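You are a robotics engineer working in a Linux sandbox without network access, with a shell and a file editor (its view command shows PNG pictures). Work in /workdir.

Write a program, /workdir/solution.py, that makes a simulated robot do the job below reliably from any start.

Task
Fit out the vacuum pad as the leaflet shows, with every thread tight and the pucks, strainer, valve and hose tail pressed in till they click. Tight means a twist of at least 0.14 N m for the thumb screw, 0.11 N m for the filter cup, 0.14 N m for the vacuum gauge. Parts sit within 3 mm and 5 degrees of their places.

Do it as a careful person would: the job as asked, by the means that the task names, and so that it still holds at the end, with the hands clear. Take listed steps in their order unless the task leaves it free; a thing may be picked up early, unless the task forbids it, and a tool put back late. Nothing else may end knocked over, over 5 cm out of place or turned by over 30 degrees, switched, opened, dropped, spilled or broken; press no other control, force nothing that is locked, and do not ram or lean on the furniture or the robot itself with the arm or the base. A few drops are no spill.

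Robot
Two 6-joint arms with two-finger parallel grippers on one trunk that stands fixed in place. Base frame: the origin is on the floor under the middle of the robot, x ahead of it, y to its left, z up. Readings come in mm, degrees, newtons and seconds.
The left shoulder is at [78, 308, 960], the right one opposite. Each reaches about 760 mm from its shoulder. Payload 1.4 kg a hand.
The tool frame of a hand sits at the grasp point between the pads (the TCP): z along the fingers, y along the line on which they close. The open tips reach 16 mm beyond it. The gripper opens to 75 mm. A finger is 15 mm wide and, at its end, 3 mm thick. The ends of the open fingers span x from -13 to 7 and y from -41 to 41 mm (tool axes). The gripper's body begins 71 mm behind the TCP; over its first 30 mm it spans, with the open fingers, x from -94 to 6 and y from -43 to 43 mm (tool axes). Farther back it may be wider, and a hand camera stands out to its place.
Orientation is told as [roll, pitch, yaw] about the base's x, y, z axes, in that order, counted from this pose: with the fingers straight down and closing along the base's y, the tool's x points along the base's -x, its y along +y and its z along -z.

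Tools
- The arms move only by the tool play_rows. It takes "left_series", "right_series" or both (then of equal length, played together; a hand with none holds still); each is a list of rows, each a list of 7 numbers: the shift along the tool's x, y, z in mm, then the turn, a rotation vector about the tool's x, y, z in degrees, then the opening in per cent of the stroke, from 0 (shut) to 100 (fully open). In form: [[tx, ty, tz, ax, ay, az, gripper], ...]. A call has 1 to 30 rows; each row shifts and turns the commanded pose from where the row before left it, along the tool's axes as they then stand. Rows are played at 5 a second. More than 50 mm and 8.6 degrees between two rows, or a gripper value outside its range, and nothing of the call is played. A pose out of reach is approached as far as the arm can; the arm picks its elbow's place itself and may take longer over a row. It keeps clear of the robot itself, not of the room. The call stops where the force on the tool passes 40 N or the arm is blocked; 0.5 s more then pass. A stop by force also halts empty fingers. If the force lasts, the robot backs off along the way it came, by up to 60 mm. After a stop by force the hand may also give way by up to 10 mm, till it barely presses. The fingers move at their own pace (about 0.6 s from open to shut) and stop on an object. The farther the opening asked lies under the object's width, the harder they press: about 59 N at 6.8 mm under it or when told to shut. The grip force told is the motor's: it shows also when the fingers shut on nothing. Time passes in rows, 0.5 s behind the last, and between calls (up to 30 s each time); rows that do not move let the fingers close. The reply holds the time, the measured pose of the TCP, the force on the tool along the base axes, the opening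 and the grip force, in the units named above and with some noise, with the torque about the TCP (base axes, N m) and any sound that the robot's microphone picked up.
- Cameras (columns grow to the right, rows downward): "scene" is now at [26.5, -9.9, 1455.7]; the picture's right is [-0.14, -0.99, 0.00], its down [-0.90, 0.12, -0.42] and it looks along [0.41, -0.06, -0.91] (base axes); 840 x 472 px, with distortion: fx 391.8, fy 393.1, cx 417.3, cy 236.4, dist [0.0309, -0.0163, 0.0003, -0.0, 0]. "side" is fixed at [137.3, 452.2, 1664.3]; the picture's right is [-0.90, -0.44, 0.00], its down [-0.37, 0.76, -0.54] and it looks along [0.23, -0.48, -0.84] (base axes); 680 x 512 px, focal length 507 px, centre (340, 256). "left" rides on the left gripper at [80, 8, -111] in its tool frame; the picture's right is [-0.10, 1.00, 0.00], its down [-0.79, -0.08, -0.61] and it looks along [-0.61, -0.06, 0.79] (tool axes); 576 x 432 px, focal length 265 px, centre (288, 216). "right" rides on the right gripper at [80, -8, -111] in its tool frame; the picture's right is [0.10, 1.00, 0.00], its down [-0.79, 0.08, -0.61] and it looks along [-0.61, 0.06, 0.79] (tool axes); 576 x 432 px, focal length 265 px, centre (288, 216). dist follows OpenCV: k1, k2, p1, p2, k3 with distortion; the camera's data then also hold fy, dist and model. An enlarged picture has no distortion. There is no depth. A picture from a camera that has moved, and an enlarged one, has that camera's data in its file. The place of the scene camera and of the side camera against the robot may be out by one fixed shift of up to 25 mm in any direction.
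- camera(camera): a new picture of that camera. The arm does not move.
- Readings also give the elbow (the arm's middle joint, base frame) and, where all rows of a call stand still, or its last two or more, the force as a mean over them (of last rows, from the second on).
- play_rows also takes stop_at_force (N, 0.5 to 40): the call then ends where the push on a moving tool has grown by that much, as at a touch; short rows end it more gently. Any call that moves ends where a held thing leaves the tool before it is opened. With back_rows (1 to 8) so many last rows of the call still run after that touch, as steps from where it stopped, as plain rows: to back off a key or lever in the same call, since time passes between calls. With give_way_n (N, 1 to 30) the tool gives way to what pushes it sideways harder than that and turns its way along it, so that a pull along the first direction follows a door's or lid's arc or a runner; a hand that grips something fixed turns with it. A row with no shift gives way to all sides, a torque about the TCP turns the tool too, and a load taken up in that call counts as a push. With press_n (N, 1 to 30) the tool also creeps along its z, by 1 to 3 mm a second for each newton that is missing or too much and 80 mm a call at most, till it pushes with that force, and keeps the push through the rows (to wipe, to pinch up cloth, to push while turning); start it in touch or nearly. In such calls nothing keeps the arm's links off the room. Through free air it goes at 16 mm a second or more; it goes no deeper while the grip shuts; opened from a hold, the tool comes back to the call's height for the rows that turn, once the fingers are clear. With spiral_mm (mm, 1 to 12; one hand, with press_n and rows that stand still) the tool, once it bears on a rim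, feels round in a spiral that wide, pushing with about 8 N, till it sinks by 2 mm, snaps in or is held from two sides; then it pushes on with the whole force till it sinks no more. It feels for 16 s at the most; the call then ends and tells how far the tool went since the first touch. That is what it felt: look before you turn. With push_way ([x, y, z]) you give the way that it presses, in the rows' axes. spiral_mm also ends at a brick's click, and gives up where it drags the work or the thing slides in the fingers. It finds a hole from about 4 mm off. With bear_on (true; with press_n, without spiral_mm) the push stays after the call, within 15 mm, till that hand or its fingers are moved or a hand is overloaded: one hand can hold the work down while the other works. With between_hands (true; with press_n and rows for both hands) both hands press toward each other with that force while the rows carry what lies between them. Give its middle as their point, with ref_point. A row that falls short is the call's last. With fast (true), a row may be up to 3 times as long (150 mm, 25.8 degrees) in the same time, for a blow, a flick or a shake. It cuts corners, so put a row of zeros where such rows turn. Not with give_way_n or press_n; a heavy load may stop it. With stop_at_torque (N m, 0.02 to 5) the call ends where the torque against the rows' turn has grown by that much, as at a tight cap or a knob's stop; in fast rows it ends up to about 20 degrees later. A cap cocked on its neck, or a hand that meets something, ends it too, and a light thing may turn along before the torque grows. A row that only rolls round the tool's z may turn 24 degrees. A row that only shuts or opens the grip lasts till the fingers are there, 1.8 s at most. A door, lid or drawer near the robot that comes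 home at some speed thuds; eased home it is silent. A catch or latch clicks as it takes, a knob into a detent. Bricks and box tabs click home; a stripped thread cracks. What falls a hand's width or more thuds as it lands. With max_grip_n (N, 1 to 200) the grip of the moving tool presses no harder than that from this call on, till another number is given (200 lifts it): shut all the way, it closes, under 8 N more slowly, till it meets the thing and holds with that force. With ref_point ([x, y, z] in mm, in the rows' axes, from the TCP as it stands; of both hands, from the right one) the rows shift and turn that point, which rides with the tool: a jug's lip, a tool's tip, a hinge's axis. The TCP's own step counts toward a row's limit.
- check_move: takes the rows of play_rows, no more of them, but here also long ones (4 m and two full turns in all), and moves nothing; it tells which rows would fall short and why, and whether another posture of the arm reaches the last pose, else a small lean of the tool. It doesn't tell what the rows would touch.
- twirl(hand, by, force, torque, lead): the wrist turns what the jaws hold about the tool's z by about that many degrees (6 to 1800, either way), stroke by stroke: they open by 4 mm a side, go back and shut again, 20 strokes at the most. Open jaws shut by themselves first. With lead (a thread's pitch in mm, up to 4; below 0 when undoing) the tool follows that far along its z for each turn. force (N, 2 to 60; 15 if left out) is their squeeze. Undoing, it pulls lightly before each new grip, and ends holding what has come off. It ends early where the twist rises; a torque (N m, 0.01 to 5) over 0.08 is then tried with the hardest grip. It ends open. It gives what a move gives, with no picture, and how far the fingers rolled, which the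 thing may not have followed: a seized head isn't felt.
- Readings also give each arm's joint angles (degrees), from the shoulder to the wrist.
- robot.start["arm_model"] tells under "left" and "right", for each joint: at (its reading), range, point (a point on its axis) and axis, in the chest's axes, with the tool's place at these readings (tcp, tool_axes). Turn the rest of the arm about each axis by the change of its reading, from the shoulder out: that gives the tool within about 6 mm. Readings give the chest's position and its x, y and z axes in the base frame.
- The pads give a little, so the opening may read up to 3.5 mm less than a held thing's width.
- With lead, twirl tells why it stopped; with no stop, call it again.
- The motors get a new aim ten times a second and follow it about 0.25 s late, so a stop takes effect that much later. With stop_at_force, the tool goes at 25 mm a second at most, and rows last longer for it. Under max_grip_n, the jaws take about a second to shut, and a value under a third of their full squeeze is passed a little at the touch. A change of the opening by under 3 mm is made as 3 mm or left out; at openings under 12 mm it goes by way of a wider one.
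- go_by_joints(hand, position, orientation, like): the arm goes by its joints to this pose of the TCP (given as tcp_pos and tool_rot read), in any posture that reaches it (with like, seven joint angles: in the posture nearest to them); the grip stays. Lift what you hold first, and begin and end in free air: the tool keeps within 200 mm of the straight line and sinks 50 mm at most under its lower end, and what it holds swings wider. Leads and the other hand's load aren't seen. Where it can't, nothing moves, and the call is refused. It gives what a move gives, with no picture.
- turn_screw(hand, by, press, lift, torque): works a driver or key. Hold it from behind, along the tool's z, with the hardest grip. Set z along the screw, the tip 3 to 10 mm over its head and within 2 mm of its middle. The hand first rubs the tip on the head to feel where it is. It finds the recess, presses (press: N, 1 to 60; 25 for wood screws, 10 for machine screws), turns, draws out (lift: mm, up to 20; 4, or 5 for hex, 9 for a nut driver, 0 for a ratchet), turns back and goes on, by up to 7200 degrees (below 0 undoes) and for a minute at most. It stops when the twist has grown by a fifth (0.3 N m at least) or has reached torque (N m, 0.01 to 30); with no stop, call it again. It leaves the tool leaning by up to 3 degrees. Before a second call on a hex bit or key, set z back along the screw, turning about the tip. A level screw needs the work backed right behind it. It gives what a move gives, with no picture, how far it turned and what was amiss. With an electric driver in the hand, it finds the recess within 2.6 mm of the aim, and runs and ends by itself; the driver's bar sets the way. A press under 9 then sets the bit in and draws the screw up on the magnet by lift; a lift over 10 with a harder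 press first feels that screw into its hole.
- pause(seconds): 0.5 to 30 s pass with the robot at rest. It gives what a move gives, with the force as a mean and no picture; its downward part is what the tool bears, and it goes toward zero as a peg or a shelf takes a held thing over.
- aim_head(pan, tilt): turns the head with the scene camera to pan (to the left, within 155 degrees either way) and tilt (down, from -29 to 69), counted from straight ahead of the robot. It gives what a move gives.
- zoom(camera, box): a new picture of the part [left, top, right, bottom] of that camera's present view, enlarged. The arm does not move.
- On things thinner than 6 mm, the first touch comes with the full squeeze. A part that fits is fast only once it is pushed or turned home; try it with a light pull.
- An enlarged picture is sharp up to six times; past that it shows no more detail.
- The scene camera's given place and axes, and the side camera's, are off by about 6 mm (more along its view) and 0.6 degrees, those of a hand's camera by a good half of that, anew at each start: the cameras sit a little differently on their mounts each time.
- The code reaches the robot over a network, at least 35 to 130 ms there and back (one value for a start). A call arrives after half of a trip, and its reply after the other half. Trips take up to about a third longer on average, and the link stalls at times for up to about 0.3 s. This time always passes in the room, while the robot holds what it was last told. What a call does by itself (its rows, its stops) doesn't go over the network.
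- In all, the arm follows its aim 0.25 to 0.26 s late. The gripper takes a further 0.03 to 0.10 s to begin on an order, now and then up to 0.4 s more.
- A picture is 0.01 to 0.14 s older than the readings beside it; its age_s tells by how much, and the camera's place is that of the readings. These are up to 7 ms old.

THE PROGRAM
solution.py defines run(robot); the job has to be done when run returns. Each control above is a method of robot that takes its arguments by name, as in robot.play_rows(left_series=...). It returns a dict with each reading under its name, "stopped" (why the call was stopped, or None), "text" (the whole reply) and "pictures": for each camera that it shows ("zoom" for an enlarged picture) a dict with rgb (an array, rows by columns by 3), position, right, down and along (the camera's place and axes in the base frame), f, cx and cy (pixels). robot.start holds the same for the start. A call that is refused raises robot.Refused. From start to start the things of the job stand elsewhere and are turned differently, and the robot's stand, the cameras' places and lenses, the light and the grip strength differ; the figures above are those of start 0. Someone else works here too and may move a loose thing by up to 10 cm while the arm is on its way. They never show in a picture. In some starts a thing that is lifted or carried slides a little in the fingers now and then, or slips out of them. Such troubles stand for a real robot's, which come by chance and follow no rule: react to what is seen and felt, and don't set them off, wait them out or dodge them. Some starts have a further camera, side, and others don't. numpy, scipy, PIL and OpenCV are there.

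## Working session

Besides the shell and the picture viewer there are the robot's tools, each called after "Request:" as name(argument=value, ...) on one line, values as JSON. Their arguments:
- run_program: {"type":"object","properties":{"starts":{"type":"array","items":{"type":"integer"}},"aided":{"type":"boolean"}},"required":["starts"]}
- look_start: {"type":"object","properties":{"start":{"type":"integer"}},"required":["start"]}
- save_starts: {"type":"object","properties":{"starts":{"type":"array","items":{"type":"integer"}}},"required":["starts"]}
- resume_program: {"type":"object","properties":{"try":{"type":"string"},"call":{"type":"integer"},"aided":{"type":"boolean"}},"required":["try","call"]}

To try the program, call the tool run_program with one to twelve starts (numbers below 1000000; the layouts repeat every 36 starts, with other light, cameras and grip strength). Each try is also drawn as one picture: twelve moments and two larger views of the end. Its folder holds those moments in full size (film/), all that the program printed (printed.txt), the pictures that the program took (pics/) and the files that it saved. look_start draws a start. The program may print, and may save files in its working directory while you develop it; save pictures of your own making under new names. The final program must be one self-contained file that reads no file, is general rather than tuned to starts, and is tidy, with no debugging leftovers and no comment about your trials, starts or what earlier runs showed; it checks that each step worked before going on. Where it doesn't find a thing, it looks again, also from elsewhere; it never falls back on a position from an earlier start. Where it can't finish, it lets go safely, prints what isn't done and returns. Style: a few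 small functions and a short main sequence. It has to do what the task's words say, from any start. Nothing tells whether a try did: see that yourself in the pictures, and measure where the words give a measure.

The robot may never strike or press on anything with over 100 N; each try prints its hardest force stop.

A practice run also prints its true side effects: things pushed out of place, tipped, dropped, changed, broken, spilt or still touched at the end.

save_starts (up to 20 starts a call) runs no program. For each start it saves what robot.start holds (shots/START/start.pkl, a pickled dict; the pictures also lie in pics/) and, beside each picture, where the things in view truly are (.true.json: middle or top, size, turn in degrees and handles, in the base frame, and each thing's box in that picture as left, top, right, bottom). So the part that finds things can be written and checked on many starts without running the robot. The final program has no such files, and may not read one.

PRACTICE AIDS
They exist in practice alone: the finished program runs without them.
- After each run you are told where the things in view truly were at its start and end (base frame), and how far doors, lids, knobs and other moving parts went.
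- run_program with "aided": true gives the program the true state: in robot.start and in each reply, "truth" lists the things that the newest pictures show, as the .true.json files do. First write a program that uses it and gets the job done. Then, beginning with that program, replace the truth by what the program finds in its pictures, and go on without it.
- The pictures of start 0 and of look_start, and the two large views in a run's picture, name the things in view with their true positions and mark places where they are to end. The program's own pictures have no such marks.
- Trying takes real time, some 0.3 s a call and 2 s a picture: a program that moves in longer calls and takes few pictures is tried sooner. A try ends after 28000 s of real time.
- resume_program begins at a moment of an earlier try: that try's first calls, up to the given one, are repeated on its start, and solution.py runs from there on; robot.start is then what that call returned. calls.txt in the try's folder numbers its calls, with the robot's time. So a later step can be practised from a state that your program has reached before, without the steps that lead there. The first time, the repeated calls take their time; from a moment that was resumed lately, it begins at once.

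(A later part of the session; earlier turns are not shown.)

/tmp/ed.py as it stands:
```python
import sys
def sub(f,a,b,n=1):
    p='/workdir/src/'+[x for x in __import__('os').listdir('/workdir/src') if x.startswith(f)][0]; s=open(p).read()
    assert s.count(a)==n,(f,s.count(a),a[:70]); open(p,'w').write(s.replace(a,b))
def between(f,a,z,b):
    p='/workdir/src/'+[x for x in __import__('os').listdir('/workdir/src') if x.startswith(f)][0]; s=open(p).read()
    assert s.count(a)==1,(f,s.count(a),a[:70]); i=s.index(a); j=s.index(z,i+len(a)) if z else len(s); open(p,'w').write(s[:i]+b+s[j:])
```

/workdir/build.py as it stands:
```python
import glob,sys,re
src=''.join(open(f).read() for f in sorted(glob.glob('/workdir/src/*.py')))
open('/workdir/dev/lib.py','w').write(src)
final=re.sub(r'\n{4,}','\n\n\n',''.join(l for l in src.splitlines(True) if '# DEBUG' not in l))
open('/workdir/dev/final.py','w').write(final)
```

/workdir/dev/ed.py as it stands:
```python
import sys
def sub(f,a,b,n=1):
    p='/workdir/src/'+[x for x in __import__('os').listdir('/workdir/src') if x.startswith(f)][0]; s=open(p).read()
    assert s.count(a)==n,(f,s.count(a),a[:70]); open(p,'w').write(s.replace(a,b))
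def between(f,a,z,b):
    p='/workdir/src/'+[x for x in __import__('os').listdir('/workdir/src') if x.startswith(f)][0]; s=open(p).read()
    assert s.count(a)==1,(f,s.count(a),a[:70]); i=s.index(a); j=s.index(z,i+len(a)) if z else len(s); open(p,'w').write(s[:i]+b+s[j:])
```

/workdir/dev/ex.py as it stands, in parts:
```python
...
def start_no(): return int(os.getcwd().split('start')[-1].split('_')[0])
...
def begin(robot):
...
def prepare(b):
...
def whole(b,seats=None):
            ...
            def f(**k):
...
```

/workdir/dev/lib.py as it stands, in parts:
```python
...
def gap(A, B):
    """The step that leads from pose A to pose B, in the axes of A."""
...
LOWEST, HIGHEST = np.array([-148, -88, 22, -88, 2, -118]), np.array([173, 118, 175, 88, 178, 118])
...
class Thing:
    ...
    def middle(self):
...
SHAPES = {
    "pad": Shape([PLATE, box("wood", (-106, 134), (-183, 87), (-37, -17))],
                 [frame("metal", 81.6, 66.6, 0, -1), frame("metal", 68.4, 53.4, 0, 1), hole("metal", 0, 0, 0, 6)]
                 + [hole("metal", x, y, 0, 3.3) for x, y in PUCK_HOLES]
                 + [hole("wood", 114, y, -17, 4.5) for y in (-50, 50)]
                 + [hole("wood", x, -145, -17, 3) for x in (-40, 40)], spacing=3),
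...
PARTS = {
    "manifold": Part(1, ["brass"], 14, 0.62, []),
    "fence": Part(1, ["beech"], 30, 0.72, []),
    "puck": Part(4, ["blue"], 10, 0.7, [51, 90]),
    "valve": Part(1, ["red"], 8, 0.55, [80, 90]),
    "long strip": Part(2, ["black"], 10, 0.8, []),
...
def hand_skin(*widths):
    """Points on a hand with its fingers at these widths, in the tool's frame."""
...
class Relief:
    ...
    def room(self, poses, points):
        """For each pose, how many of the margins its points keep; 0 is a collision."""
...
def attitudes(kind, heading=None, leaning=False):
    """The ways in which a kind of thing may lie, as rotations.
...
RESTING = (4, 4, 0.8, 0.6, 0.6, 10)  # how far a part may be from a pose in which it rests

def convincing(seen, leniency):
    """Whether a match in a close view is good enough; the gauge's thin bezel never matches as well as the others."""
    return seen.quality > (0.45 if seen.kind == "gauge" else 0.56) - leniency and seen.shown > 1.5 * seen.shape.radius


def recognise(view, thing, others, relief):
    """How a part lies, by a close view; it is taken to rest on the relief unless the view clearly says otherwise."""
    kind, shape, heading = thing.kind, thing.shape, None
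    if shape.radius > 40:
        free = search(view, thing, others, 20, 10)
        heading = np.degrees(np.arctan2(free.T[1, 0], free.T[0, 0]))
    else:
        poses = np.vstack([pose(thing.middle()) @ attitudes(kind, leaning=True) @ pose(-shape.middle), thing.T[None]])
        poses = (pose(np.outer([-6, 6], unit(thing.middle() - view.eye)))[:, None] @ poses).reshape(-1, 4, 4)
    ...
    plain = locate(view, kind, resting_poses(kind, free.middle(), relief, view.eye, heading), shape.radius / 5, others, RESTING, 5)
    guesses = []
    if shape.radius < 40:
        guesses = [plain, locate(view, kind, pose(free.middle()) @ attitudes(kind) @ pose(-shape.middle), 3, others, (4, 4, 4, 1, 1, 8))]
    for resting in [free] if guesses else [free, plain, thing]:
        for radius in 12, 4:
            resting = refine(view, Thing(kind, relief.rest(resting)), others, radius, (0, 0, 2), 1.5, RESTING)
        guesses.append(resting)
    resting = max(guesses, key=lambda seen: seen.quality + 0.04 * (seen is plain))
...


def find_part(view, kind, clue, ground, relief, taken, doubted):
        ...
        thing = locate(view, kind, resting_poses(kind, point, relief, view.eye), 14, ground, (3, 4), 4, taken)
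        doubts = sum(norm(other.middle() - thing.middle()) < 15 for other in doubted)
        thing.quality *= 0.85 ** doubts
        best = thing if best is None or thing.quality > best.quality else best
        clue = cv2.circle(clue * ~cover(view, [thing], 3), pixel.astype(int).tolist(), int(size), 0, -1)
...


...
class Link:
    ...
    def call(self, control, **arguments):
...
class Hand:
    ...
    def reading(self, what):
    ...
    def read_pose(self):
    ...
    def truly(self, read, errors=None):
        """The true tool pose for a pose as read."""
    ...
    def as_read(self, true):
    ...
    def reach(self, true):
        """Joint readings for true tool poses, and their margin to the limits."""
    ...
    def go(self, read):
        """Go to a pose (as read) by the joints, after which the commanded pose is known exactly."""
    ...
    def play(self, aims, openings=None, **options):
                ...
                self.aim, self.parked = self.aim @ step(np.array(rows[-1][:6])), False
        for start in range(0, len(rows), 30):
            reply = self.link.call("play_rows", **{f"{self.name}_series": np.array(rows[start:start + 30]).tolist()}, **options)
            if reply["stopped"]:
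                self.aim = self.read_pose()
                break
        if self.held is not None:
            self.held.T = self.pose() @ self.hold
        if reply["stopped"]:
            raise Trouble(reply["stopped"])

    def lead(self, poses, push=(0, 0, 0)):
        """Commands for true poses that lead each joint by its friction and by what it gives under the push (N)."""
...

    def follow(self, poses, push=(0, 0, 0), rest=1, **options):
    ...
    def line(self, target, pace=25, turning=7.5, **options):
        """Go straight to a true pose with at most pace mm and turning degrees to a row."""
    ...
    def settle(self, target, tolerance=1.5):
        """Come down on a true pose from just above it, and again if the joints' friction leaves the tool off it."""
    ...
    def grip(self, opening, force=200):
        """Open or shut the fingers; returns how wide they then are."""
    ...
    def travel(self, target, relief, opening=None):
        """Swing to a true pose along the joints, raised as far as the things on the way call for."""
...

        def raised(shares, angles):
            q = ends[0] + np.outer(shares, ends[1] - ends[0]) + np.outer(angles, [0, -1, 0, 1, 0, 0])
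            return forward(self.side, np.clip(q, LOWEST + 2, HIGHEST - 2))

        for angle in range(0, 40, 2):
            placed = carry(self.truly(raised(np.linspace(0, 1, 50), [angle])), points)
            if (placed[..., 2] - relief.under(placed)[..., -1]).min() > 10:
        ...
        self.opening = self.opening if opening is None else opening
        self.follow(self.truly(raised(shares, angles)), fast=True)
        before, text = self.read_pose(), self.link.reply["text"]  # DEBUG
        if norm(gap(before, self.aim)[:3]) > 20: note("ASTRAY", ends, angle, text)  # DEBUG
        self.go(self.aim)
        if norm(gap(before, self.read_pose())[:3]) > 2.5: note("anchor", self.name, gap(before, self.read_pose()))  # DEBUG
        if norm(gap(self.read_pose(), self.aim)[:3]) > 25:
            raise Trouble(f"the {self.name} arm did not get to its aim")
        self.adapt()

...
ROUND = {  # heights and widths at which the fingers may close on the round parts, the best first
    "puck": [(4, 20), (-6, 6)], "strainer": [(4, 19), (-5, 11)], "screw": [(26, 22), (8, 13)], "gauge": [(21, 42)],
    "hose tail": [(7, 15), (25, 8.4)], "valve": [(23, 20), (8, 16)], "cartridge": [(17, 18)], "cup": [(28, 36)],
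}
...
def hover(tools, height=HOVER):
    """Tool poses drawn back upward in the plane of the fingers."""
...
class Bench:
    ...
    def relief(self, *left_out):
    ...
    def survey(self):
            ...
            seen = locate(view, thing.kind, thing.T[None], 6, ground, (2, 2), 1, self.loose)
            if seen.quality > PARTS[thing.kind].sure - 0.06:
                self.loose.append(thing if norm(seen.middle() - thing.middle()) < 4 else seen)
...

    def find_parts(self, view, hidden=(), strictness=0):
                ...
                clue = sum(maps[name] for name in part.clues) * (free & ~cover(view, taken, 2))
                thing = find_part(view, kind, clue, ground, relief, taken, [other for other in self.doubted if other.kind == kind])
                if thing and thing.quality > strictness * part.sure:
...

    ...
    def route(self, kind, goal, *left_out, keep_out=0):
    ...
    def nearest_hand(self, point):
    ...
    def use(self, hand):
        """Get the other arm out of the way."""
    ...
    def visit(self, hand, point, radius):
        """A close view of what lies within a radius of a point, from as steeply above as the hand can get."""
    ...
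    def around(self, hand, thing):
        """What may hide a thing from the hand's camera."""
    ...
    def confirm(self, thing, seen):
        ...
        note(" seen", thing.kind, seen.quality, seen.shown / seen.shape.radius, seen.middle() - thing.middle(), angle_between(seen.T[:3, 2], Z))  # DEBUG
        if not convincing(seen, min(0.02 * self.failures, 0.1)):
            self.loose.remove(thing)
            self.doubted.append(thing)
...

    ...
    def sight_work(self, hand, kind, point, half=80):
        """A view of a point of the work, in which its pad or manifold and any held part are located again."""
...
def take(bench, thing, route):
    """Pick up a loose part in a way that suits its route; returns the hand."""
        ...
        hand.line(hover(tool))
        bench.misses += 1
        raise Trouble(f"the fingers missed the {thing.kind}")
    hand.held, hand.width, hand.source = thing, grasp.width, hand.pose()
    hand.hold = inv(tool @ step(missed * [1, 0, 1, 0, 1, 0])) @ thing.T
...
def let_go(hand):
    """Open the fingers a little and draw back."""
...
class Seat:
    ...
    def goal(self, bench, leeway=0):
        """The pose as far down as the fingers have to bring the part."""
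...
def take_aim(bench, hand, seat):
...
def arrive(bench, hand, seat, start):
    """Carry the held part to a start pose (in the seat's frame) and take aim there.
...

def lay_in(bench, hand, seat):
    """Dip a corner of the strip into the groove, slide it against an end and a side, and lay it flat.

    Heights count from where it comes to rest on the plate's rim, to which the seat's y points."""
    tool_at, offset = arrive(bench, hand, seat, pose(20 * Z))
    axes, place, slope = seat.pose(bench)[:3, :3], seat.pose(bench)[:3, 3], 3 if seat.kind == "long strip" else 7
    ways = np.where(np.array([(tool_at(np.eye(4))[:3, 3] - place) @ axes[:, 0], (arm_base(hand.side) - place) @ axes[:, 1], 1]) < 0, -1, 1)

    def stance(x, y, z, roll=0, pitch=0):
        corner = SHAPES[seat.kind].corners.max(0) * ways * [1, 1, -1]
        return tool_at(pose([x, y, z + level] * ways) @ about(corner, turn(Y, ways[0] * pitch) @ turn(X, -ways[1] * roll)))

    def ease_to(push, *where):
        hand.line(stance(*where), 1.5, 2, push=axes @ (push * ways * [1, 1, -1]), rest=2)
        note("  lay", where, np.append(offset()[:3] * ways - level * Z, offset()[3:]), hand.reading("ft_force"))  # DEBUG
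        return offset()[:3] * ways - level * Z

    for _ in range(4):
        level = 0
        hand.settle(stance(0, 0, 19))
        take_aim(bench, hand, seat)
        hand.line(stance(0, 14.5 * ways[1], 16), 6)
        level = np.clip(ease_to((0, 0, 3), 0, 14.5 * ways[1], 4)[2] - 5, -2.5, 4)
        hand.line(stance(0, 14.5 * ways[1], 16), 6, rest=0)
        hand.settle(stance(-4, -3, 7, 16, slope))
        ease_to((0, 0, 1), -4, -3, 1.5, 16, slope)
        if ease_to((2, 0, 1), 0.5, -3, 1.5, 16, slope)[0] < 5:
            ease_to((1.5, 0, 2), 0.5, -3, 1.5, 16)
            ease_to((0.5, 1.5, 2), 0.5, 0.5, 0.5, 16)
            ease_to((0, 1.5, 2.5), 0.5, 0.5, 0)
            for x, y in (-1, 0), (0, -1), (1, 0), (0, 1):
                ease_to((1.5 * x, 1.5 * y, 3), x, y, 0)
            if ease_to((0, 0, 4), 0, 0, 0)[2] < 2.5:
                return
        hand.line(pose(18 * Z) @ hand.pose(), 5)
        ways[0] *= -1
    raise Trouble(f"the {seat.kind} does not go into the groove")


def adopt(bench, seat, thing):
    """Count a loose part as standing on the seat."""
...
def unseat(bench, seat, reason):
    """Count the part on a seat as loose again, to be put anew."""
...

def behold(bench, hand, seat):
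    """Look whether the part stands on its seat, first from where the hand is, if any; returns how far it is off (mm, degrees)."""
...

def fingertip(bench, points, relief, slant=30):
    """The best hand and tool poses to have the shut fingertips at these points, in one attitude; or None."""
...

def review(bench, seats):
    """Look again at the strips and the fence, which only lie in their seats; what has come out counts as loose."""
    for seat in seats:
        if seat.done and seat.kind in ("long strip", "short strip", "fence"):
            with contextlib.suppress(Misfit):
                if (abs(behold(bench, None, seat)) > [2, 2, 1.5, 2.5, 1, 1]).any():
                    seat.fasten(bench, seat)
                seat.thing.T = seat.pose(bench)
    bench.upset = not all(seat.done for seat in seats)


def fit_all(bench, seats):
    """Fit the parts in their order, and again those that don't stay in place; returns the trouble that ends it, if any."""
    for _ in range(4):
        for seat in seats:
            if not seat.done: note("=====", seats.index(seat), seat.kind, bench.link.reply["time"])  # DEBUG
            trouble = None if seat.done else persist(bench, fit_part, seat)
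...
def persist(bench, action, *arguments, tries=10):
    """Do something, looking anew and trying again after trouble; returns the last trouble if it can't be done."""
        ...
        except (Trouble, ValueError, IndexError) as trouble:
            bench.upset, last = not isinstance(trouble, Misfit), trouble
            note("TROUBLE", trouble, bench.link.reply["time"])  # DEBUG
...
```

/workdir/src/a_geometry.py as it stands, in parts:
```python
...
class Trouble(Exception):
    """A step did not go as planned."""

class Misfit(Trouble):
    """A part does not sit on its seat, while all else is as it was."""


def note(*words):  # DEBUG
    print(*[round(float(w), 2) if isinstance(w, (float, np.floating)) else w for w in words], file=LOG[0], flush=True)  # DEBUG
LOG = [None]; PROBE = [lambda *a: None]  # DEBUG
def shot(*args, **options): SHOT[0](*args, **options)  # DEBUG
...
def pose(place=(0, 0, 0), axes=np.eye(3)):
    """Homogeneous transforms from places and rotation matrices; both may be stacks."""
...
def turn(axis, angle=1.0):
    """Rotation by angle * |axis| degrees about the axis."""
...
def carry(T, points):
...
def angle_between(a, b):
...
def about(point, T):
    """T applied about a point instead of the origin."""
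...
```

```bash
cd /workdir; cp -r src dev/src_ctx11; cd dev; cat > p1.py <<'EOF'
from ed import *
sub('a_','''class Misfit(Trouble):
    """A part does not sit on its seat, while all else is as it was."""
''','''class Misfit(Trouble):
    """A part does not sit on its seat, while all else is as it was."""


class OutOfReach(Trouble):
    """A move broke off at the arm's limits."""
''')
between('e_','''        for start in range(0, len(rows), 30):''','''    def lead(''','''        for start in range(0, len(rows), 30):
            reply = self.link.call("play_rows", **{f"{self.name}_series": np.array(rows[start:start + 30]).tolist()}, **options)
            if self.held:
                self.held.T = self.pose() @ self.hold
            if reply["stopped"] or "out of reach" in reply["text"]:
                note("SHORT", [line for line in reply["text"].split("\\n") if "reach" in line], len(rows), [x.name for x in __import__("traceback").extract_stack()[-6:-1]])  # DEBUG
                self.aim = self.read_pose()
                raise Trouble(reply["stopped"]) if reply["stopped"] else OutOfReach(f"the {self.name} arm is at its limit")

''')
between('e_','''        def raised(shares, angles):''','''        for angle in range''','''        def raised(shares, angles):
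            q = ends[0] + np.outer(shares, ends[1] - ends[0])
            unfold = np.outer(np.clip(q[:, 2] / 100 - 0.9, 0, 0.6), [0, 0, -1, 1, 0, 0])
            return forward(self.side, np.clip(q + np.c_[angles] * (unfold + [0, -1, 0, 1, 0, 0]), LOWEST + 2, HIGHEST - 2))

''')
between('e_','''        self.follow(self.truly(raised(shares, angles)), fast=True)''','''        self.go(self.aim)''','''        try:
            self.follow(self.truly(raised(shares, angles)), fast=True)
        except OutOfReach:
            note("ASTRAY", ends, angle)  # DEBUG
            self.go(self.as_read(pose(60 * Z) @ target))
            self.line(target)
        before = self.read_pose()  # DEBUG
''')
sub('d_','''    guesses = []
    if shape.radius < 40:
        guesses = [plain, locate(view, kind, pose(free.middle()) @ attitudes(kind) @ pose(-shape.middle), 3, others, (4, 4, 4, 1, 1, 8))]
    for resting in [free] if guesses else [free, plain, thing]:
''','''    if shape.radius < 40:
        guesses = [plain, locate(view, kind, pose(free.middle()) @ attitudes(kind) @ pose(-shape.middle), 3, others, (4, 4, 4, 1, 1, 8))]
    else:
        guesses = [refine(view, thing, others, 4, (0, 0, 1), 0, RESTING)] * ("strip" in kind)
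    for resting in [free] if shape.radius < 40 else [free, plain, thing]:
''')
between('d_','''def convincing(''','''def recognise(''','''def convincing(seen, leniency):
    """Whether a match in a close view is good enough; a thin bezel never matches well, and a shadow may look like a strip."""
    least = {"gauge": 0.45, "long strip": 0.68, "short strip": 0.68}.get(seen.kind, 0.56)
    return seen.quality > least - leniency and seen.shown > 1.5 * seen.shape.radius


def credit(thing, doubted):
    """A match's quality, less for each time that such a part was sought there in vain."""
    places = [carry(other.T, other.shape.skin) for other in doubted if other.kind == thing.kind]
    return thing.quality * 0.85 ** sum(norm(points - thing.middle(), axis=1).min() < 12 for points in places)


''')
sub('d_','''        doubts = sum(norm(other.middle() - thing.middle()) < 15 for other in doubted)
        thing.quality *= 0.85 ** doubts
''','''        thing.quality = credit(thing, doubted)
''')
sub('g_','''taken, [other for other in self.doubted if other.kind == kind])''','''taken, self.doubted)''')
sub('g_','''            if seen.quality > PARTS[thing.kind].sure - 0.06:''','''            if credit(seen, self.doubted) > PARTS[thing.kind].sure - 0.06:''')
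sub('g_','''        if not convincing(seen, min(0.02 * self.failures, 0.1)):
''','''        fitted = any(other.kind == seen.kind and norm(other.middle() - seen.middle()) < 8 for other in self.fitted)
        if fitted or not convincing(seen, min(0.02 * self.failures, 0.1)):
''')
sub('h_','''        bench.misses += 1
        raise Trouble(f"the fingers missed''','''        bench.misses += 1
        bench.doubted += [Thing(thing.kind, thing.T)] * (bench.misses > 1)
        raise Trouble(f"the fingers missed''')
between('h_','''def lay_in(''','''def adopt(''','''def lay_in(bench, hand, seat):
    """Dip a corner of the strip into the groove, slide it against an end and a side, and lay it flat."""
    tool_at, offset = arrive(bench, hand, seat, pose(20 * Z))
    axes, place = seat.pose(bench)[:3, :3], seat.pose(bench)[:3, 3]
    short, slope = (4, 3) if seat.kind == "long strip" else (5.5, 9)

    def stance(ways, x, y, z, roll=0, pitch=0):
        corner = SHAPES[seat.kind].corners.max(0) * ways * [1, 1, -1]
        return tool_at(pose([x, y, z] * ways) @ about(corner, turn(Y, ways[0] * pitch) @ turn(X, -ways[1] * roll)))

    def freedom(ways):
        tool, points = stance(ways, -short, -3, 1.5, 16, slope), hand_skin(hand.width)
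        return min(hand.reach(tool)[1], 5, 1.5 * bench.relief().room(tool[None], points[points[:, 2] < -5])[0])

    def ease_to(push, *where):
        hand.line(stance(ways, *where), 1.5, 2, push=axes @ (push * ways * [1, 1, -1]), rest=2)
        note("  lay", where, np.append(offset()[:3] * ways, offset()[3:]), hand.reading("ft_force"))  # DEBUG
        return offset()[:3] * ways

    ways = np.where(np.array([(tool_at(np.eye(4))[:3, 3] - place) @ axes[:, 0], (arm_base(hand.side) - place) @ axes[:, 1], 1]) < 0, -1, 1)
    for attempt in range(4):
        ways = max(ways, ways * [1, -1, 1], key=freedom)
        note("  ways", ways, freedom(ways), freedom(ways * [1, -1, 1]))  # DEBUG
        hand.settle(stance(ways, 0, 0, 19))
        take_aim(bench, hand, seat)
        hand.line(stance(ways, -short, -3, 19, 16, slope), 6, rest=0)
        hand.settle(stance(ways, -short, -3, 7, 16, slope))
        if ease_to((0, 0, 1), -short, -3, 1.5, 16, slope)[2] < 9 + 0.8 * slope and ease_to((2, 0, 1), 0.5, -3, 1.5, 16, slope)[0] < 5:
            ease_to((1.5, 0, 2), 0.5, -3, 1.5, 16)
            ease_to((0.5, 1.5, 2), 0.5, 0.5, 0.5, 16)
            ease_to((0, 1.5, 2.5), 0.5, 0.5, 0)
            for x, y in (-1, 0), (0, -1), (1, 0), (0, 1):
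                ease_to((1.5 * x, 1.5 * y, 3), x, y, 0)
            if ease_to((0, 0, 4), 0, 0, 0)[2] < 2 + 0.5 * attempt:
                return
        hand.line(pose(18 * Z) @ hand.pose(), 5)
        ways[0] *= -1
    raise Trouble(f"the {seat.kind} does not go into the groove")


''')
between('h_','''def behold(''','''def fingertip(''','''WEDGED = pose([[0, -1.4, 1.7], [0, 1.4, 1.7], [0, 0, 2.3]]) @ turn(X, [21, -21, 45])  # how a rolled strip jams in the groove


def seen_on_seat(view, kind, place, others):
    """A part as a view shows it on its seat, in which it may stand too high or askew."""
    if kind in ROUND:
        return locate(view, kind, place @ pose(np.outer(np.arange(0, 13, 2), Z)), 0.5, others, (0.4, 0.4, 4, 1.5, 1.5, 1))
    seen = locate(view, kind, place @ pose(np.outer([0, 5, 10] if kind == "fence" else [0], Z)), 3, others, (2, 1.5), 1)
    rolled = locate(view, kind, place @ WEDGED, 3, others, (2, 1.5), 2) if "strip" in kind else seen
    return rolled if rolled.quality > seen.quality + 0.05 else seen


def behold(bench, hand, seat):
    """Look whether the part stands on its seat, first from where the hand is, if any; returns how far it is off (mm, degrees)."""
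    thing, kind = seat.thing, seat.kind
    for again in False, True:
        if again or not hand or angle_between(carry(hand.pose(), hand.mount[:3, 3]) - thing.middle(), Z) > 50:
            hand = hand or bench.nearest_hand(thing.middle())
            bench.visit(hand, thing.middle(), thing.shape.radius)
        view = bench.sight_work(hand, seat.host, thing.middle(), max(70, thing.shape.radius + 20))
        seen = seen_on_seat(view, kind, seat.pose(bench), bench.around(hand, thing))
        off = gap(seat.pose(bench), seen.T)
        note("measure", kind, seen.quality, off)  # DEBUG
        shot("measure", view, [seen], others=bench.around(hand, thing), crop=(thing.middle(), thing.shape.radius + 20))  # DEBUG
        if seen.quality > (0.6 if "strip" in kind else 0.44) and norm(off[:2]) < 4.5 and off[2] < seat.ready:
            thing.T = seen.T
            return off if abs(off[3]) < 15 else unseat(bench, seat, "is wedged")
    bench.upset = kind not in ROUND
    unseat(bench, seat, "is not on its seat")


''')
between('i_','''def review(''','''def fit_all(''','''def review(bench, seats):
    """Look again at the strips and the fence, which only lie in their seats; what has come out counts as loose."""
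    def askew(seat):
        return (abs(behold(bench, None, seat)) > [2.6, 2, 1.7, 2.5, 1.4, 1]).any()

    for seat in seats:
        if seat.done and seat.kind in ("long strip", "short strip", "fence"):
            with contextlib.suppress(Misfit):
                if askew(seat):
                    seat.fasten(bench, seat)
                    if askew(seat) and "strip" in seat.kind:
                        unseat(bench, seat, "does not lie right")
                seat.thing.T = seat.pose(bench)


''')
sub('i_','''bench.upset, last = not isinstance(trouble, Misfit), trouble''','''bench.upset, last = bench.upset or not isinstance(trouble, Misfit), trouble''')
EOF
python3 p1.py; cd ..; python3 build.py; grep -h "lay (-4, -3, 1.5" runs/04[5-9]*/log.txt | awk '{print $6,$7,$8,$9,$10,$11}' | sort | head -70
```

```text
3) [ -0.6 1.5 4.7 -15.5
3) [ -1. 0.8 7. -15.7
3) [ -1.1 0.9 6.6 -15.7
3) [ -1.7 0.4 7.5 -15.7
3) [ -1.8 0.7 7. -15.8
3) [ -1.8 0.9 7.7 -15.4
3) [ -1.9 0.3 7.7 -15.7
3) [ -2.1 0.2 7.9 -15.7
3) [ -2.4 -0.1 7.3 -15.7
3) [ -2.5 -0.5 7.4 -15.7
3) [ -2.6 -0.2 7. -15.6
3) [ -2.7 0.2 7. -15.6
3) [ -2.7 0.3 7.4 -15.6
3) [ -2.7 0.6 7.7 -15.4
3) [ -3. -0.5 7.4 -15.9
3) [ -3.1 -0.6 7.9 -15.9
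3) [ -3.1 -0.9 6.6 -15.8
3) [ -3.1 -1. 7.1 -15.8
3) [ -3.2 -0.2 8. -15.8
3) [ -3.2 -1.4 7.7 -15.9
3) [ -3.3 -0.9 8. -15.9
3) [ -3.4 -0.3 7. -15.9
3) [ -3.4 -0.7 7.3 -15.9
3) [ -3.6 -0.6 7. -15.9
3) [ -3.6 0.1 7.6 -15.9
3) [ -3.7 0.2 7.6 -15.7
3) [ -3.8 -0.7 7. -15.9
3) [ -3.9 0.1 7.6 -15.9
3) [ -3.9 0.3 7. -15.7
3) [ -4.1 -0.6 7.2 -15.8
3) [ -4.5 0.2 7.7 -15.7
3) [ -4.8 0.2 7.7 -15.7
3) [ -4.9 1.1 6.8 -15.6
3) [-1.1 1.7 5.6 15.4 2.5
3) [-1.2 1.2 7.8 15.5 2.7
3) [-1.6 0.5 7.2 15.7 2.8
3) [-1.6 0.7 6.3 15.8 2.7
3) [-1.7 1. 4.6 15.6 2.7
3) [-1.9 1.5 7.2 15.3 -2.5
3) [-2.1 0.6 7.4 15.6 2.6
3) [-2.2 0.5 7.5 15.6 2.7
3) [-2.2 0.8 7.6 15.6 2.7
3) [-2.2 0.8 8.1 16.1 -2.8
3) [-2.2 1. 7.1 15.5 2.7
3) [-2.4 0.5 7.7 15.7 3.
3) [-2.4 1.9 9.1 16.6 -3.1
3) [-2.4 2.3 5. 16.1 2.3
3) [-2.5 -0.2 13.2 15.9 2.8
3) [-2.7 0.3 6.9 15.8 2.8
3) [-2.7 2.3 8. 15.6 -2.8
3) [-2.7 2.6 11.2 16. -2.9
3) [-2.8 0.1 7.9 15.8 2.8
3) [-2.8 1. 7.4 15.6 2.7
3) [-2.8 1.7 8.2 15.7 -2.9
3) [-2.9 -0.9 9.2 15.9 2.9
3) [-3. 0.2 7. 15.7 -2.8
3) [-3.1 -1.1 7.6 15.9 -2.8
3) [-3.2 -0.1 8.2 15.7 2.8
3) [-3.3 -0.2 8. 15.9 2.9
3) [-3.3 -0.8 7.5 15.9 -2.9
3) [-3.3 2.2 11.7 16.3 -3.2
3) [-3.3 2.2 7.3 16.1 2.5
3) [-3.5 -0.7 7.6 15.9 2.9
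3) [-3.5 0.1 7.4 15.7 2.6
3) [-3.5 0.7 8.7 15.9 -2.8
3) [-3.5 2.9 7.8 16.3 2.4
3) [-3.5 3.2 8.9 15.9 2.6
3) [-3.6 -0.8 8. 15.9 -3.1
3) [-3.6 2.2 9.3 15.8 -3.7
3) [-3.8 -1. 7.2 16. -2.9
```

```bash
cd /workdir/dev; python3 - <<'EOF'
from ed import *
sub('h_','''[2] < 9 + 0.8 * slope and''','''[2] < 12 + 0.7 * slope and''')
EOF
cat >> ex.py <<'EOF'

def strips_truth(b,label):
    t=b.link.robot.camera(camera='scene')['truth']; t=t['things'] if isinstance(t,dict) else t
    pad=[x for x in t if x['name']=='vacuum pad'][0]; P=pose(pad['centre'])@turn(Z,pad['yaw']+90)@pose([-14,48,19])
    out=[(carry(inv(P),np.array(x['centre'])).round(0).tolist(),x['tilt']) for x in t if 'strip' in x['name']]
    note('TRUTH',label,out); print(label,[o[0][2] for o in out],end='; ')
def nudge(b,seat,way,dist):
    place=seat.pose(b); hand,tools=fingertip(b,carry(place,np.array([[20,-11*way,3.5],[20,(dist-9)*way,3.5]])),b.relief(seat.thing),10)
    b.use(hand); hand.travel(pose(35*Z)@tools[0],b.relief(),0); hand.settle(tools[0]); hand.line(tools[1],2,rest=2); note('nudged',hand.reading('ft_force')); hand.line(pose(40*Z)@hand.pose(),5); hand.grip(50)
def spill(b,seat,where):
    thing=seat.thing; b.fitted.remove(thing); b.loose.append(thing)
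    try:
        hand=take(b,thing,b.route(seat.kind,seat.goal(b),thing))
        hand.line(b.pad.T@where@inv(b.pad.T)@hover(hand.source,45),10); hand.line(b.pad.T@where@inv(b.pad.T)@hover(hand.source,17),10); let_go(hand)
    finally:
        if thing in b.loose: b.loose.remove(thing)
        b.fitted.append(thing); thing.T=seat.pose(b)
def sabotage(b,label,f,*a):
    note('===== sabotage',label); t=b.link.reply['time']
    try: f(b,*a)
    except Trouble as e: print('sab failed',e,end='; '); note('sab failed',e); b.upset=True
    persist(b,stand_back,tries=2); strips_truth(b,label); r=fit_all(b,b.seats); persist(b,stand_back,tries=2); strips_truth(b,'-> %s %d'%(r,b.link.reply['time']-t))
EOF
cd ..; python3 build.py; cat > solution.py <<'EOF'
import sys; sys.path.insert(0,'/workdir/dev')
from ex import *
@safe
def run(robot):
    b=begin(robot); prepare(b); whole(b); strips_truth(b,'end'); n=start_no()
    if not all(s.done for s in b.seats): return
    sabotage(b,'nudge',nudge,b.seats[9 if n%3 else 8],(-1)**n,14)
    k,w=[(9,pose([0,-14,0])),(10,pose([-20,0,0])@turn(Z,8)),(8,pose([0,-25,0])@turn(Z,10)),(11,pose([-9,5,0]))][n%4]
    sabotage(b,'spill%d'%k,spill,b.seats[k],w)
EOF
```

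```text
(no output)
```

Request:
run_program(starts=[1,18,19,20], aided=true)

```text
start 1: the program ran to its end; ended at 2275 s after 1621 calls; force stops 0; side effects: none; picture: runs/051_start1/film.png
truly, at the start (base frame, mm): vacuum pad middle [530.0, 110.0, 758.0], turned -90.0 degrees; long seal strip middle [560.0, 480.0, 764.0], turned -90.0 degrees; long seal strip middle [560.0, 436.0, 764.0], turned -90.0 degrees; short seal strip middle [503.0, 408.0, 764.0], turned -94.0 degrees; short seal strip middle [428.0, 266.0, 746.0], turned 92.0 degrees; wooden fence middle [560.0, 300.0, 770.0], turned 0.0 degrees; manifold block middle [560.0, -211.0, 778.0], turned -90.0 degrees; filter cartridge middle [453.0, -142.0, 770.0], turned 97.0 degrees; thumb screw middle [420.0, -200.0, 767.0], turned -90.0 degrees; thumb screw middle [505.0, -321.0, 748.0], turned -82.0 degrees; bronze strainer middle [420.0, -145.0, 758.0], turned -90.0 degrees; support puck middle [397.0, 529.0, 748.0], turned -126.0 degrees; support puck middle [420.0, 465.0, 757.0], turned -179.0 degrees; support puck middle [353.0, 455.0, 748.0], turned 41.0 degrees; support puck middle [569.0, 533.0, 748.0], turned 101.0 degrees; filter cup middle [542.0, -112.0, 778.0], turned 75.0 degrees
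truly, at the end (base frame, mm): vacuum pad middle [406.0, 109.0, 758.0], turned -89.0 degrees; long seal strip middle [560.0, 480.0, 764.0], turned -90.0 degrees; long seal strip middle [560.0, 436.0, 764.0], turned -90.0 degrees; short seal strip middle [503.0, 408.0, 764.0], turned -94.0 degrees; short seal strip middle [428.0, 266.0, 746.0], turned 92.0 degrees; wooden fence middle [560.0, 300.0, 770.0], turned 0.0 degrees; manifold block middle [393.0, 47.0, 780.0], turned -89.0 degrees; filter cartridge middle [453.0, -142.0, 770.0], turned 97.0 degrees; thumb screw middle [434.0, 12.0, 775.0], turned -128.0 degrees; thumb screw middle [354.0, 11.0, 775.0], turned -101.0 degrees; bronze strainer middle [430.0, 321.0, 766.0], turned 165.0 degrees; support puck middle [429.0, 184.0, 777.0], turned 161.0 degrees; support puck middle [430.0, 130.0, 777.0], turned 137.0 degrees; support puck middle [354.0, 129.0, 777.0], turned -58.0 degrees; support puck middle [353.0, 183.0, 777.0], turned 146.0 degrees; filter cup middle [542.0, -112.0, 778.0], turned 75.0 degrees
prep None None 235; RESULT the strainer does not find its hole ['strainer', 'long strip', 'long strip', 'short strip', 'short strip', 'fence', 'cartridge', 'cup', 'gauge', 'hose tail', 'valve'] 2247; end [-13.0, -13.0, -13.0, -31.0]; cpu 295

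start 18: the program ran to its end; ended at 2468 s after 1913 calls; force stops 0; side effects: none; picture: runs/051_start18/film.png
truly, at the start (base frame, mm): vacuum pad middle [457.0, -97.0, 758.0], turned -93.0 degrees; long seal strip middle [522.0, 280.0, 764.0], turned -90.0 degrees; long seal strip middle [522.0, 236.0, 764.0], turned -90.0 degrees; short seal strip middle [522.0, 192.0, 764.0], turned -90.0 degrees; short seal strip middle [522.0, 148.0, 764.0], turned -90.0 degrees; wooden fence middle [522.0, 100.0, 770.0], turned 0.0 degrees; manifold block middle [552.0, -493.0, 777.0], turned -144.0 degrees; filter cartridge middle [426.0, -346.0, 770.0], turned 71.0 degrees; thumb screw middle [370.0, -400.0, 767.0], turned -90.0 degrees; thumb screw middle [416.0, -507.0, 748.0], turned 156.0 degrees; bronze strainer middle [370.0, -345.0, 758.0], turned -90.0 degrees; support puck middle [382.0, 264.0, 757.0], turned -90.0 degrees; support puck middle [443.0, 357.0, 748.0], turned 138.0 degrees; support puck middle [327.0, 107.0, 748.0], turned -55.0 degrees; support puck middle [329.0, 289.0, 748.0], turned -82.0 degrees; filter cup middle [522.0, -290.0, 778.0], turned -90.0 degrees
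truly, at the end (base frame, mm): vacuum pad middle [374.0, -93.0, 758.0], turned -93.0 degrees; long seal strip middle [360.0, -105.0, 779.0], turned 87.0 degrees; long seal strip middle [365.0, 16.0, 779.0], turned -93.0 degrees; short seal strip middle [437.0, -48.0, 779.0], turned 177.0 degrees; short seal strip middle [287.0, -42.0, 779.0], turned 177.0 degrees; wooden fence middle [476.0, -50.0, 772.0], turned -93.0 degrees; manifold block middle [356.0, -154.0, 780.0], turned -93.0 degrees; filter cartridge middle [329.0, -151.0, 802.0], turned 99.0 degrees; thumb screw middle [395.0, -191.0, 775.0], turned -101.0 degrees; thumb screw middle [315.0, -187.0, 775.0], turned -106.0 degrees; bronze strainer middle [362.0, -45.0, 777.0], turned -32.0 degrees; support puck middle [323.0, -70.0, 777.0], turned -123.0 degrees; support puck middle [325.0, -16.0, 777.0], turned -89.0 degrees; support puck middle [399.0, -73.0, 777.0], turned 61.0 degrees; support puck middle [401.0, -19.0, 777.0], turned 141.0 degrees; filter cup middle [328.0, -152.0, 804.0], turned -151.0 degrees
prep None None 148; RESULT None [] 2122; end [2.0, 2.0, 2.0, 2.0]; nudge [2.0, 2.0, 2.0, 2.0]; -> None 61 [2.0, 2.0, 2.0, 2.0]; spill8 [2.0, 15.0, 2.0, 2.0]; -> None 272 [2.0, 2.0, 2.0, 2.0]; cpu 360

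start 19: the program ran to its end; ended at 2563 s after 1995 calls; force stops 0; side effects: none; picture: runs/051_start19/film.png
truly, at the start (base frame, mm): vacuum pad middle [480.0, -40.0, 758.0], turned -90.0 degrees; long seal strip middle [510.0, 330.0, 764.0], turned -90.0 degrees; long seal strip middle [510.0, 286.0, 764.0], turned -90.0 degrees; short seal strip middle [510.0, 242.0, 764.0], turned -90.0 degrees; short seal strip middle [510.0, 198.0, 764.0], turned -90.0 degrees; wooden fence middle [510.0, 150.0, 770.0], turned 0.0 degrees; manifold block middle [553.0, -427.0, 778.0], turned 37.0 degrees; filter cartridge middle [480.0, -290.0, 770.0], turned -49.0 degrees; thumb screw middle [370.0, -350.0, 767.0], turned -90.0 degrees; thumb screw middle [362.0, -447.0, 748.0], turned -153.0 degrees; bronze strainer middle [370.0, -295.0, 758.0], turned -90.0 degrees; support puck middle [445.0, 419.0, 748.0], turned 131.0 degrees; support puck middle [370.0, 265.0, 757.0], turned -90.0 degrees; support puck middle [337.0, 165.0, 757.0], turned -135.0 degrees; support puck middle [360.0, 117.0, 747.0], turned -172.0 degrees; filter cup middle [423.0, -294.0, 778.0], turned -87.0 degrees
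truly, at the end (base frame, mm): vacuum pad middle [385.0, -38.0, 758.0], turned -90.0 degrees; long seal strip middle [371.0, -50.0, 779.0], turned -90.0 degrees; long seal strip middle [371.0, 70.0, 779.0], turned -90.0 degrees; short seal strip middle [296.0, 10.0, 779.0], turned 0.0 degrees; short seal strip middle [446.0, 10.0, 779.0], turned -180.0 degrees; wooden fence middle [485.0, 10.0, 772.0], turned -90.0 degrees; manifold block middle [371.0, -100.0, 780.0], turned -90.0 degrees; filter cartridge middle [343.0, -99.0, 802.0], turned -3.0 degrees; thumb screw middle [412.0, -135.0, 775.0], turned 56.0 degrees; thumb screw middle [332.0, -135.0, 775.0], turned -85.0 degrees; bronze strainer middle [371.0, 10.0, 777.0], turned -59.0 degrees; support puck middle [409.0, 37.0, 777.0], turned -121.0 degrees; support puck middle [409.0, -17.0, 777.0], turned -150.0 degrees; support puck middle [333.0, 37.0, 777.0], turned 142.0 degrees; support puck middle [333.0, -17.0, 777.0], turned -124.0 degrees; filter cup middle [343.0, -99.0, 804.0], turned -54.0 degrees
prep None None 233; RESULT None [] 2284; end [2.0, 2.0, 2.0, 2.0]; nudge [2.0, 2.0, 2.0, 2.0]; -> None 63 [2.0, 2.0, 2.0, 2.0]; spill11 [2.0, 2.0, -11.0, 2.0]; -> None 206 [2.0, 2.0, 2.0, 2.0]; cpu 343

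start 20: the program ran to its end; ended at 2867 s after 2228 calls; force stops 0; side effects: none; picture: runs/051_start20/film.png
truly, at the start (base frame, mm): vacuum pad middle [423.0, -31.0, 758.0], turned -88.0 degrees; long seal strip middle [469.0, 341.0, 764.0], turned -88.0 degrees; long seal strip middle [489.0, 385.0, 746.0], turned 54.0 degrees; short seal strip middle [472.0, 253.0, 764.0], turned -88.0 degrees; short seal strip middle [473.0, 209.0, 764.0], turned -88.0 degrees; wooden fence middle [474.0, 161.0, 770.0], turned 2.0 degrees; manifold block middle [460.0, -361.0, 778.0], turned -90.0 degrees; filter cartridge middle [390.0, -180.0, 752.0], turned 100.0 degrees; thumb screw middle [485.0, -459.0, 748.0], turned 168.0 degrees; thumb screw middle [354.0, -466.0, 748.0], turned 172.0 degrees; bronze strainer middle [320.0, -295.0, 758.0], turned -90.0 degrees; support puck middle [275.0, 291.0, 748.0], turned -76.0 degrees; support puck middle [320.0, 417.0, 748.0], turned -81.0 degrees; support puck middle [332.0, 222.0, 757.0], turned -88.0 degrees; support puck middle [278.0, 339.0, 748.0], turned 27.0 degrees; filter cup middle [472.0, -240.0, 778.0], turned -90.0 degrees
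truly, at the end (base frame, mm): vacuum pad middle [386.0, -31.0, 758.0], turned -88.0 degrees; long seal strip middle [368.0, 77.0, 779.0], turned -88.0 degrees; long seal strip middle [372.0, -44.0, 779.0], turned 92.0 degrees; short seal strip middle [295.0, 16.0, 779.0], turned -178.0 degrees; short seal strip middle [445.0, 21.0, 779.0], turned -178.0 degrees; wooden fence middle [484.0, 21.0, 772.0], turned -88.0 degrees; manifold block middle [373.0, -93.0, 780.0], turned -88.0 degrees; filter cartridge middle [346.0, -93.0, 802.0], turned -76.0 degrees; thumb screw middle [335.0, -130.0, 775.0], turned -72.0 degrees; thumb screw middle [415.0, -127.0, 775.0], turned -127.0 degrees; bronze strainer middle [370.0, 17.0, 777.0], turned 33.0 degrees; support puck middle [333.0, -12.0, 777.0], turned -44.0 degrees; support puck middle [407.0, 45.0, 777.0], turned -169.0 degrees; support puck middle [409.0, -9.0, 777.0], turned -86.0 degrees; support puck middle [331.0, 42.0, 777.0], turned 165.0 degrees; filter cup middle [345.0, -93.0, 804.0], turned -58.0 degrees
prep None None 198; RESULT None [] 2133; end [2.0, 5.0, 2.0, 2.0]; nudge [2.0, 6.0, 2.0, 2.0]; -> None 475 [2.0, 2.0, 2.0, 2.0]; spill9 [2.0, 6.0, 2.0, 2.0]; -> None 249 [2.0, 2.0, 2.0, 2.0]; cpu 484
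```

```bash
cd /workdir; grep -h "=====\|TROUBLE\|STOPPED\|ASTRAY\|SHORT" runs/051_start1/log.txt | cut -c1-220; echo; grep -n "===== review" runs/051_start20/log.txt; awk '/===== review/{n++} n==2' runs/051_start20/log.txt | grep -v "settle\|work\|poke\|anchor" | head -75 | cut -c1-200
```

```text
===== clear
===== draw
===== 0 manifold 235.1
===== 1 screw 289.9
===== 2 screw 484.4
===== 3 puck 677.4
===== 4 puck 740.9
===== 5 puck 792.6
TROUBLE the fingers missed the puck 812.0
TROUBLE the puck had to be shoved 877.2
===== 6 puck 944.7
===== 7 strainer 1033.3
TROUBLE the strainer does not find its hole 1141.3
TROUBLE the strainer does not find its hole 1263.5
TROUBLE the strainer does not find its hole 1385.6
TROUBLE the strainer does not find its hole 1507.5
TROUBLE the strainer does not find its hole 1628.6
TROUBLE the strainer does not find its hole 1753.0
TROUBLE the strainer does not find its hole 1876.4
TROUBLE the strainer does not find its hole 2001.8
TROUBLE the strainer does not find its hole 2123.9
TROUBLE the strainer does not find its hole 2247.0

693:===== review 1535.2
974:===== review 2098.9
1006:===== review 2169.5
1160:===== review 2575.0
1200:===== review 2652.2
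1298:===== review 2824.3
===== review 2098.9
measure long strip 0.84 [ 0.4  0.   0.7  0.7 -0.2  0. ]
   TRUE long strip [-0.2 60.6  2. ] 0.0 0
   TRUE long strip [  0.5 -62.5   5. ] 0.0 122
   #125 measure
measure long strip 0.64 [-0.5  1.2  0.5  0.1  0.  -0. ]
   TRUE long strip [-0.2 60.6  2. ] 0.0 0
   TRUE long strip [  0.5 -62.5   5. ] 0.0 122
   #126 measure
measure short strip 0.92 [-0.2  0.2 -0.2  0.3  0.7  0.2]
   TRUE short strip [-75.3   1.1   2. ] -90.0 0
   TRUE short strip [74.7  0.9  2. ] -90.0 0
   #127 measure
measure short strip 0.88 [-0.1  0.7 -0.   0.  -0.5 -0.2]
   TRUE short strip [-75.3   1.1   2. ] -90.0 0
   TRUE short strip [74.7  0.9  2. ] -90.0 0
   #128 measure
measure fence 0.85 [ 0.2  0.3  0.1 -0.1 -0.6  0.4]
   TRUE fence [113.8   0.5  -5. ] 0.0 0
   #129 measure
TRUTH end [([-0.0, 61.0, 2.0], 0), ([0.0, -63.0, 5.0], 122), ([-75.0, 1.0, 2.0], 0), ([75.0, 1.0, 2.0], 0)]
===== sabotage nudge
nudged [0.8, 1.4, -0.9]
TRUTH nudge [([-0.0, 61.0, 2.0], 0), ([1.0, -76.0, 6.0], 80), ([-75.0, 1.0, 2.0], 0), ([75.0, 2.0, 2.0], 0)]
```

```bash
cd /workdir; for s in 18 19 20; do echo == $s; grep -h "sabotage\|TROUBLE\|STOPPED\|ASTRAY\|SHORT" runs/051_start$s/log.txt | cut -c1-260; done; awk '/===== 7 strainer/{n++} n>=1' runs/051_start1/log.txt | grep -v "settle\|work\|anchor" | head -120 | cut -c1-170
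```

```text
== 18
TROUBLE there is no way to take the long strip 1318.4
TROUBLE the long strip had to be shoved 1358.2
===== sabotage nudge
===== sabotage spill8
TROUBLE the long strip is not where it was 2295.8
== 19
TROUBLE the hose tail had to be shoved 154.4
TROUBLE the fingers missed the screw 513.4
TROUBLE the screw had to be shoved 549.1
TROUBLE the screw had to be shoved 583.9
TROUBLE the fingers missed the puck 833.0
===== sabotage nudge
===== sabotage spill11
== 20
TROUBLE the manifold is not where it was 295.6
TROUBLE the fingers missed the puck 979.9
===== sabotage nudge
TROUBLE the long strip is not where it was 2272.1
TROUBLE the long strip is not where it was 2298.8
TROUBLE the long strip is not where it was 2326.8
TROUBLE no long strip is to be seen 2405.8
===== sabotage spill9
===== 7 strainer 1033.3
 rest/free 0.9 0.91 2.6 [-0.2  0.2  0.3]
   #52 inspect
 seen strainer 0.9 9.76 [-0.3 -1.2 -0. ] 0.02
take strainer left 9.48 7.65 tilt 19.99 19.0 35.0
   #53 hover
 seen strainer 0.92 9.99 [ 2.8 -2.   0. ] 0.02
 grip 17.4 [-0.4  1.  -0.5 -0.3  0.1  0. ]
 lifted 17.33 [-0.5, 0.4, 0.1]
 held 0.81 [-0.7  0.2 -0.1  0.   0.  -0. ]
arrive strainer 1.84 tilt 20.04
 held 0.79 [-0.4 -0.7  0.6 -2.7  9.3  0. ]
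   #54 aim
arrive strainer 3.57 tilt 29.71
 held 0.8 [-0.   0.   0.1  0.  -0.   0. ]
   #55 aim
  dry [-0.5  1.2 12.1 -0.1  0.2  0.1]
 held 0.81 [ 0.  0.  0.  0. -0.  0.]
   #56 aim
  peck [0. 0.] [ 1.4 -1.5 -0.9] 5.7
  peck [-0.4  0.4] [-0.8  0.2 -1.1] 4.6
  peck [ 0.1 -0.8] [ 0.6 -1.4 -1.5] 4.8
  peck [0.6 0.8] [ 1.1 -0.4 -1.1] 5.5
 held 0.8 [-0.2 -0.   0.   0.  -0.   0. ]
   #57 aim
  peck [-1.1 -0.2] [-0.5 -1.9 -1. ] 6.3
  peck [ 1.  -0.7] [ 2.7 -3.2 -0.1] 4.1
  peck [-0.3  1.3] [ 0.1 -0.7 -1. ] 6.8
  peck [-0.7 -1.3] [ 0.7 -2.  -0.6] 5.5
arrive strainer 3.59 tilt 29.65
 held 0.81 [ 0.1  0.  -0.   0.  -0.   0. ]
   #58 aim
  dry [-0.  -1.1 13.2 -0.  -0.1 -0.2]
 held 0.79 [ 0.   0.   0.1  0.  -0.   0. ]
   #59 aim
  peck [0. 0.] [ 0.3 -0.2 -1.3] 5.8
  peck [-0.7  0.3] [-0.6  0.5 -1.4] 5.2
  peck [ 0.5 -1. ] [ 1.8 -1.7 -1.4] 5.7
  peck [0.4 1.3] [-0.2  1.3 -1.2] 4.8
 held 0.81 [-0.  -0.   0.1  0.  -0.   0. ]
   #60 aim
  peck [-1.4 -0.8] [-0.4 -0.7 -0.8] 5.1
  peck [ 1.7 -0.4] [ 3.2 -1.7 -0.3] 4.4
  peck [-1.1  1.6] [-1.1  2.3 -0.9] 5.8
  peck [-0.3 -2.1] [ 2.1 -3.1 -0.4] 3.1
arrive strainer 3.59 tilt 29.56
 held 0.81 [ 0.1  0.   0.1  0.  -0.   0. ]
   #61 aim
  dry [ 0.8 -2.1 12.8 -0.4 -0.3 -0.1]
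 held 0.79 [-0.1 -0.   0.   0.  -0.   0. ]
   #62 aim
  peck [0. 0.] [-0.2  0.3 -1.2] 5.4
  peck [-1.  0.] [-0.3  0.1 -1.2] 4.6
  peck [ 1.1 -1. ] [ 1.8 -2.1 -0.8] 5.2
  peck [-0.1  1.8] [-1.2  2.4 -1. ] 4.3
 held 0.8 [-0.  0.  0.  0. -0.  0.]
   #63 aim
  peck [-1.3 -1.6] [-0.3 -1.5 -0.7] 5.8
  peck [2.3 0.3] [ 2.8 -0.5 -0.1] 3.6
  peck [-2.1  1.5] [-3.9  4.   0.1] 4.2
  peck [ 0.6 -2.7] [ 3.3 -4.3  0.3] 3.7
TROUBLE the strainer does not find its hole 1141.3
 lifted 12.17 [-0.5, 0.2, -0.6]
set down 51.8 [404.3 328.3 779.7] tilt 34.3 64.0
   #64 survey
 rest/free 0.75 0.72 70.86 [ 0.5 -0.7 -1.4]
   #65 inspect
 seen strainer 0.75 8.0 [-0.1 -3.  -0.1] 63.95
take strainer left 9.65 5.92 tilt 33.95 19.0 35.0
   #66 hover
 seen strainer 0.86 10.03 [0.6 1.8 0.1] 63.92
 grip 17.6 [ 0.9  1.2  0.2 -0.   0.1  0. ]
 lifted 12.61 [-0.3, -0.5, -0.8]
 held 0.79 [ 0.3  0.  -0.1 -0.   0.   0. ]
arrive strainer 3.71 tilt 29.89
 held 0.81 [-0.  0. -0.  0.  0. -0.]
   #67 aim
  dry [ 0.2 -0.9 11.6 -0.3  0.   0.1]
 held 0.82 [-0.  0. -0.  0.  0. -0.]
   #68 aim
  peck [0. 0.] [ 1.6 -1.1 -0.5] 5.5
  peck [-0.4  0.4] [-0.2  0.9  0.2] 6.0
  peck [ 0.1 -0.8] [ 1.1 -0.8 -0.1] 5.8
  peck [0.6 0.8] [ 0.8  0.4 -0.4] 5.6
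 held 0.81 [ 0. -0.  0. -0.  0.  0.]
   #69 aim
  peck [-1.1 -0.2] [-0.2 -1.9  0.6] 6.7
  peck [ 1.  -0.7] [ 0.7 -1.4  0.7] 7.2
  peck [-0.3  1.3] [-0.4  0.   0.5] 6.7
  peck [-0.7 -1.3] [ 0.4 -2.1  0.7] 4.9
arrive strainer 3.67 tilt 29.98
 held 0.82 [-0.  0. -0. -0.  0.  0.]
   #70 aim
  dry [ 0.2 -0.5 11.9 -0.2 -0.1  0. ]
 held 0.8 [-0.  0. -0.  0.  0. -0.]
   #71 aim
  peck [0. 0.] [ 1.2 -1.8  0.2] 6.9
  peck [-0.7  0.3] [-0.1 -0.7  0.4] 6.4
  peck [ 0.5 -1. ] [ 2.2 -3.   0.1] 4.9
  peck [0.4 1.3] [1.1 0.2 0.2] 5.1
 held 0.8 [-0.  0. -0.  0.  0. -0.]
   #72 aim
  peck [-1.4 -0.8] [-0.  -1.9  0.5] 5.7
  peck [ 1.7 -0.4] [ 3.1 -2.5  0.7] 6.0
  peck [-1.1  1.6] [-2.4  2.9  1.2] 5.8
  peck [-0.3 -2.1] [ 2.5 -3.3  1.1] 5.0
arrive strainer 3.66 tilt 30.0
 held 0.81 [ 0.  -0.  -0.1  0.   0.  -0. ]
   #73 aim
  dry [ 0.1  0.2 12.1 -0.1 -0.   0.1]
 held 0.82 [-0.1  0.  -0.   0.   0.  -0. ]
   #74 aim
  peck [0. 0.] [ 1.  -0.9  0.4] 5.6
  peck [-1.  0.] [-0.  -0.3  0.2] 6.2
  peck [ 1.1 -1. ] [ 3.3 -2.8  0.4] 5.6
  peck [-0.1  1.8] [-1.2  2.8  0.8] 6.8
 held 0.82 [ 0. -0. -0.  0.  0. -0.]
   #75 aim
  peck [-1.3 -1.6] [ 1.7 -3.3  0.7] 6.2
  peck [2.3 0.3] [ 2.2 -1.5  0.9] 5.6
```

```bash
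cd /workdir; python3 sh.py 500 051_start1: 52 54 56 68 100 120; cp pics/m.png pics/m1.png; python3 sh.py 500 051_start20: 126 
```

```text
(no output)
```

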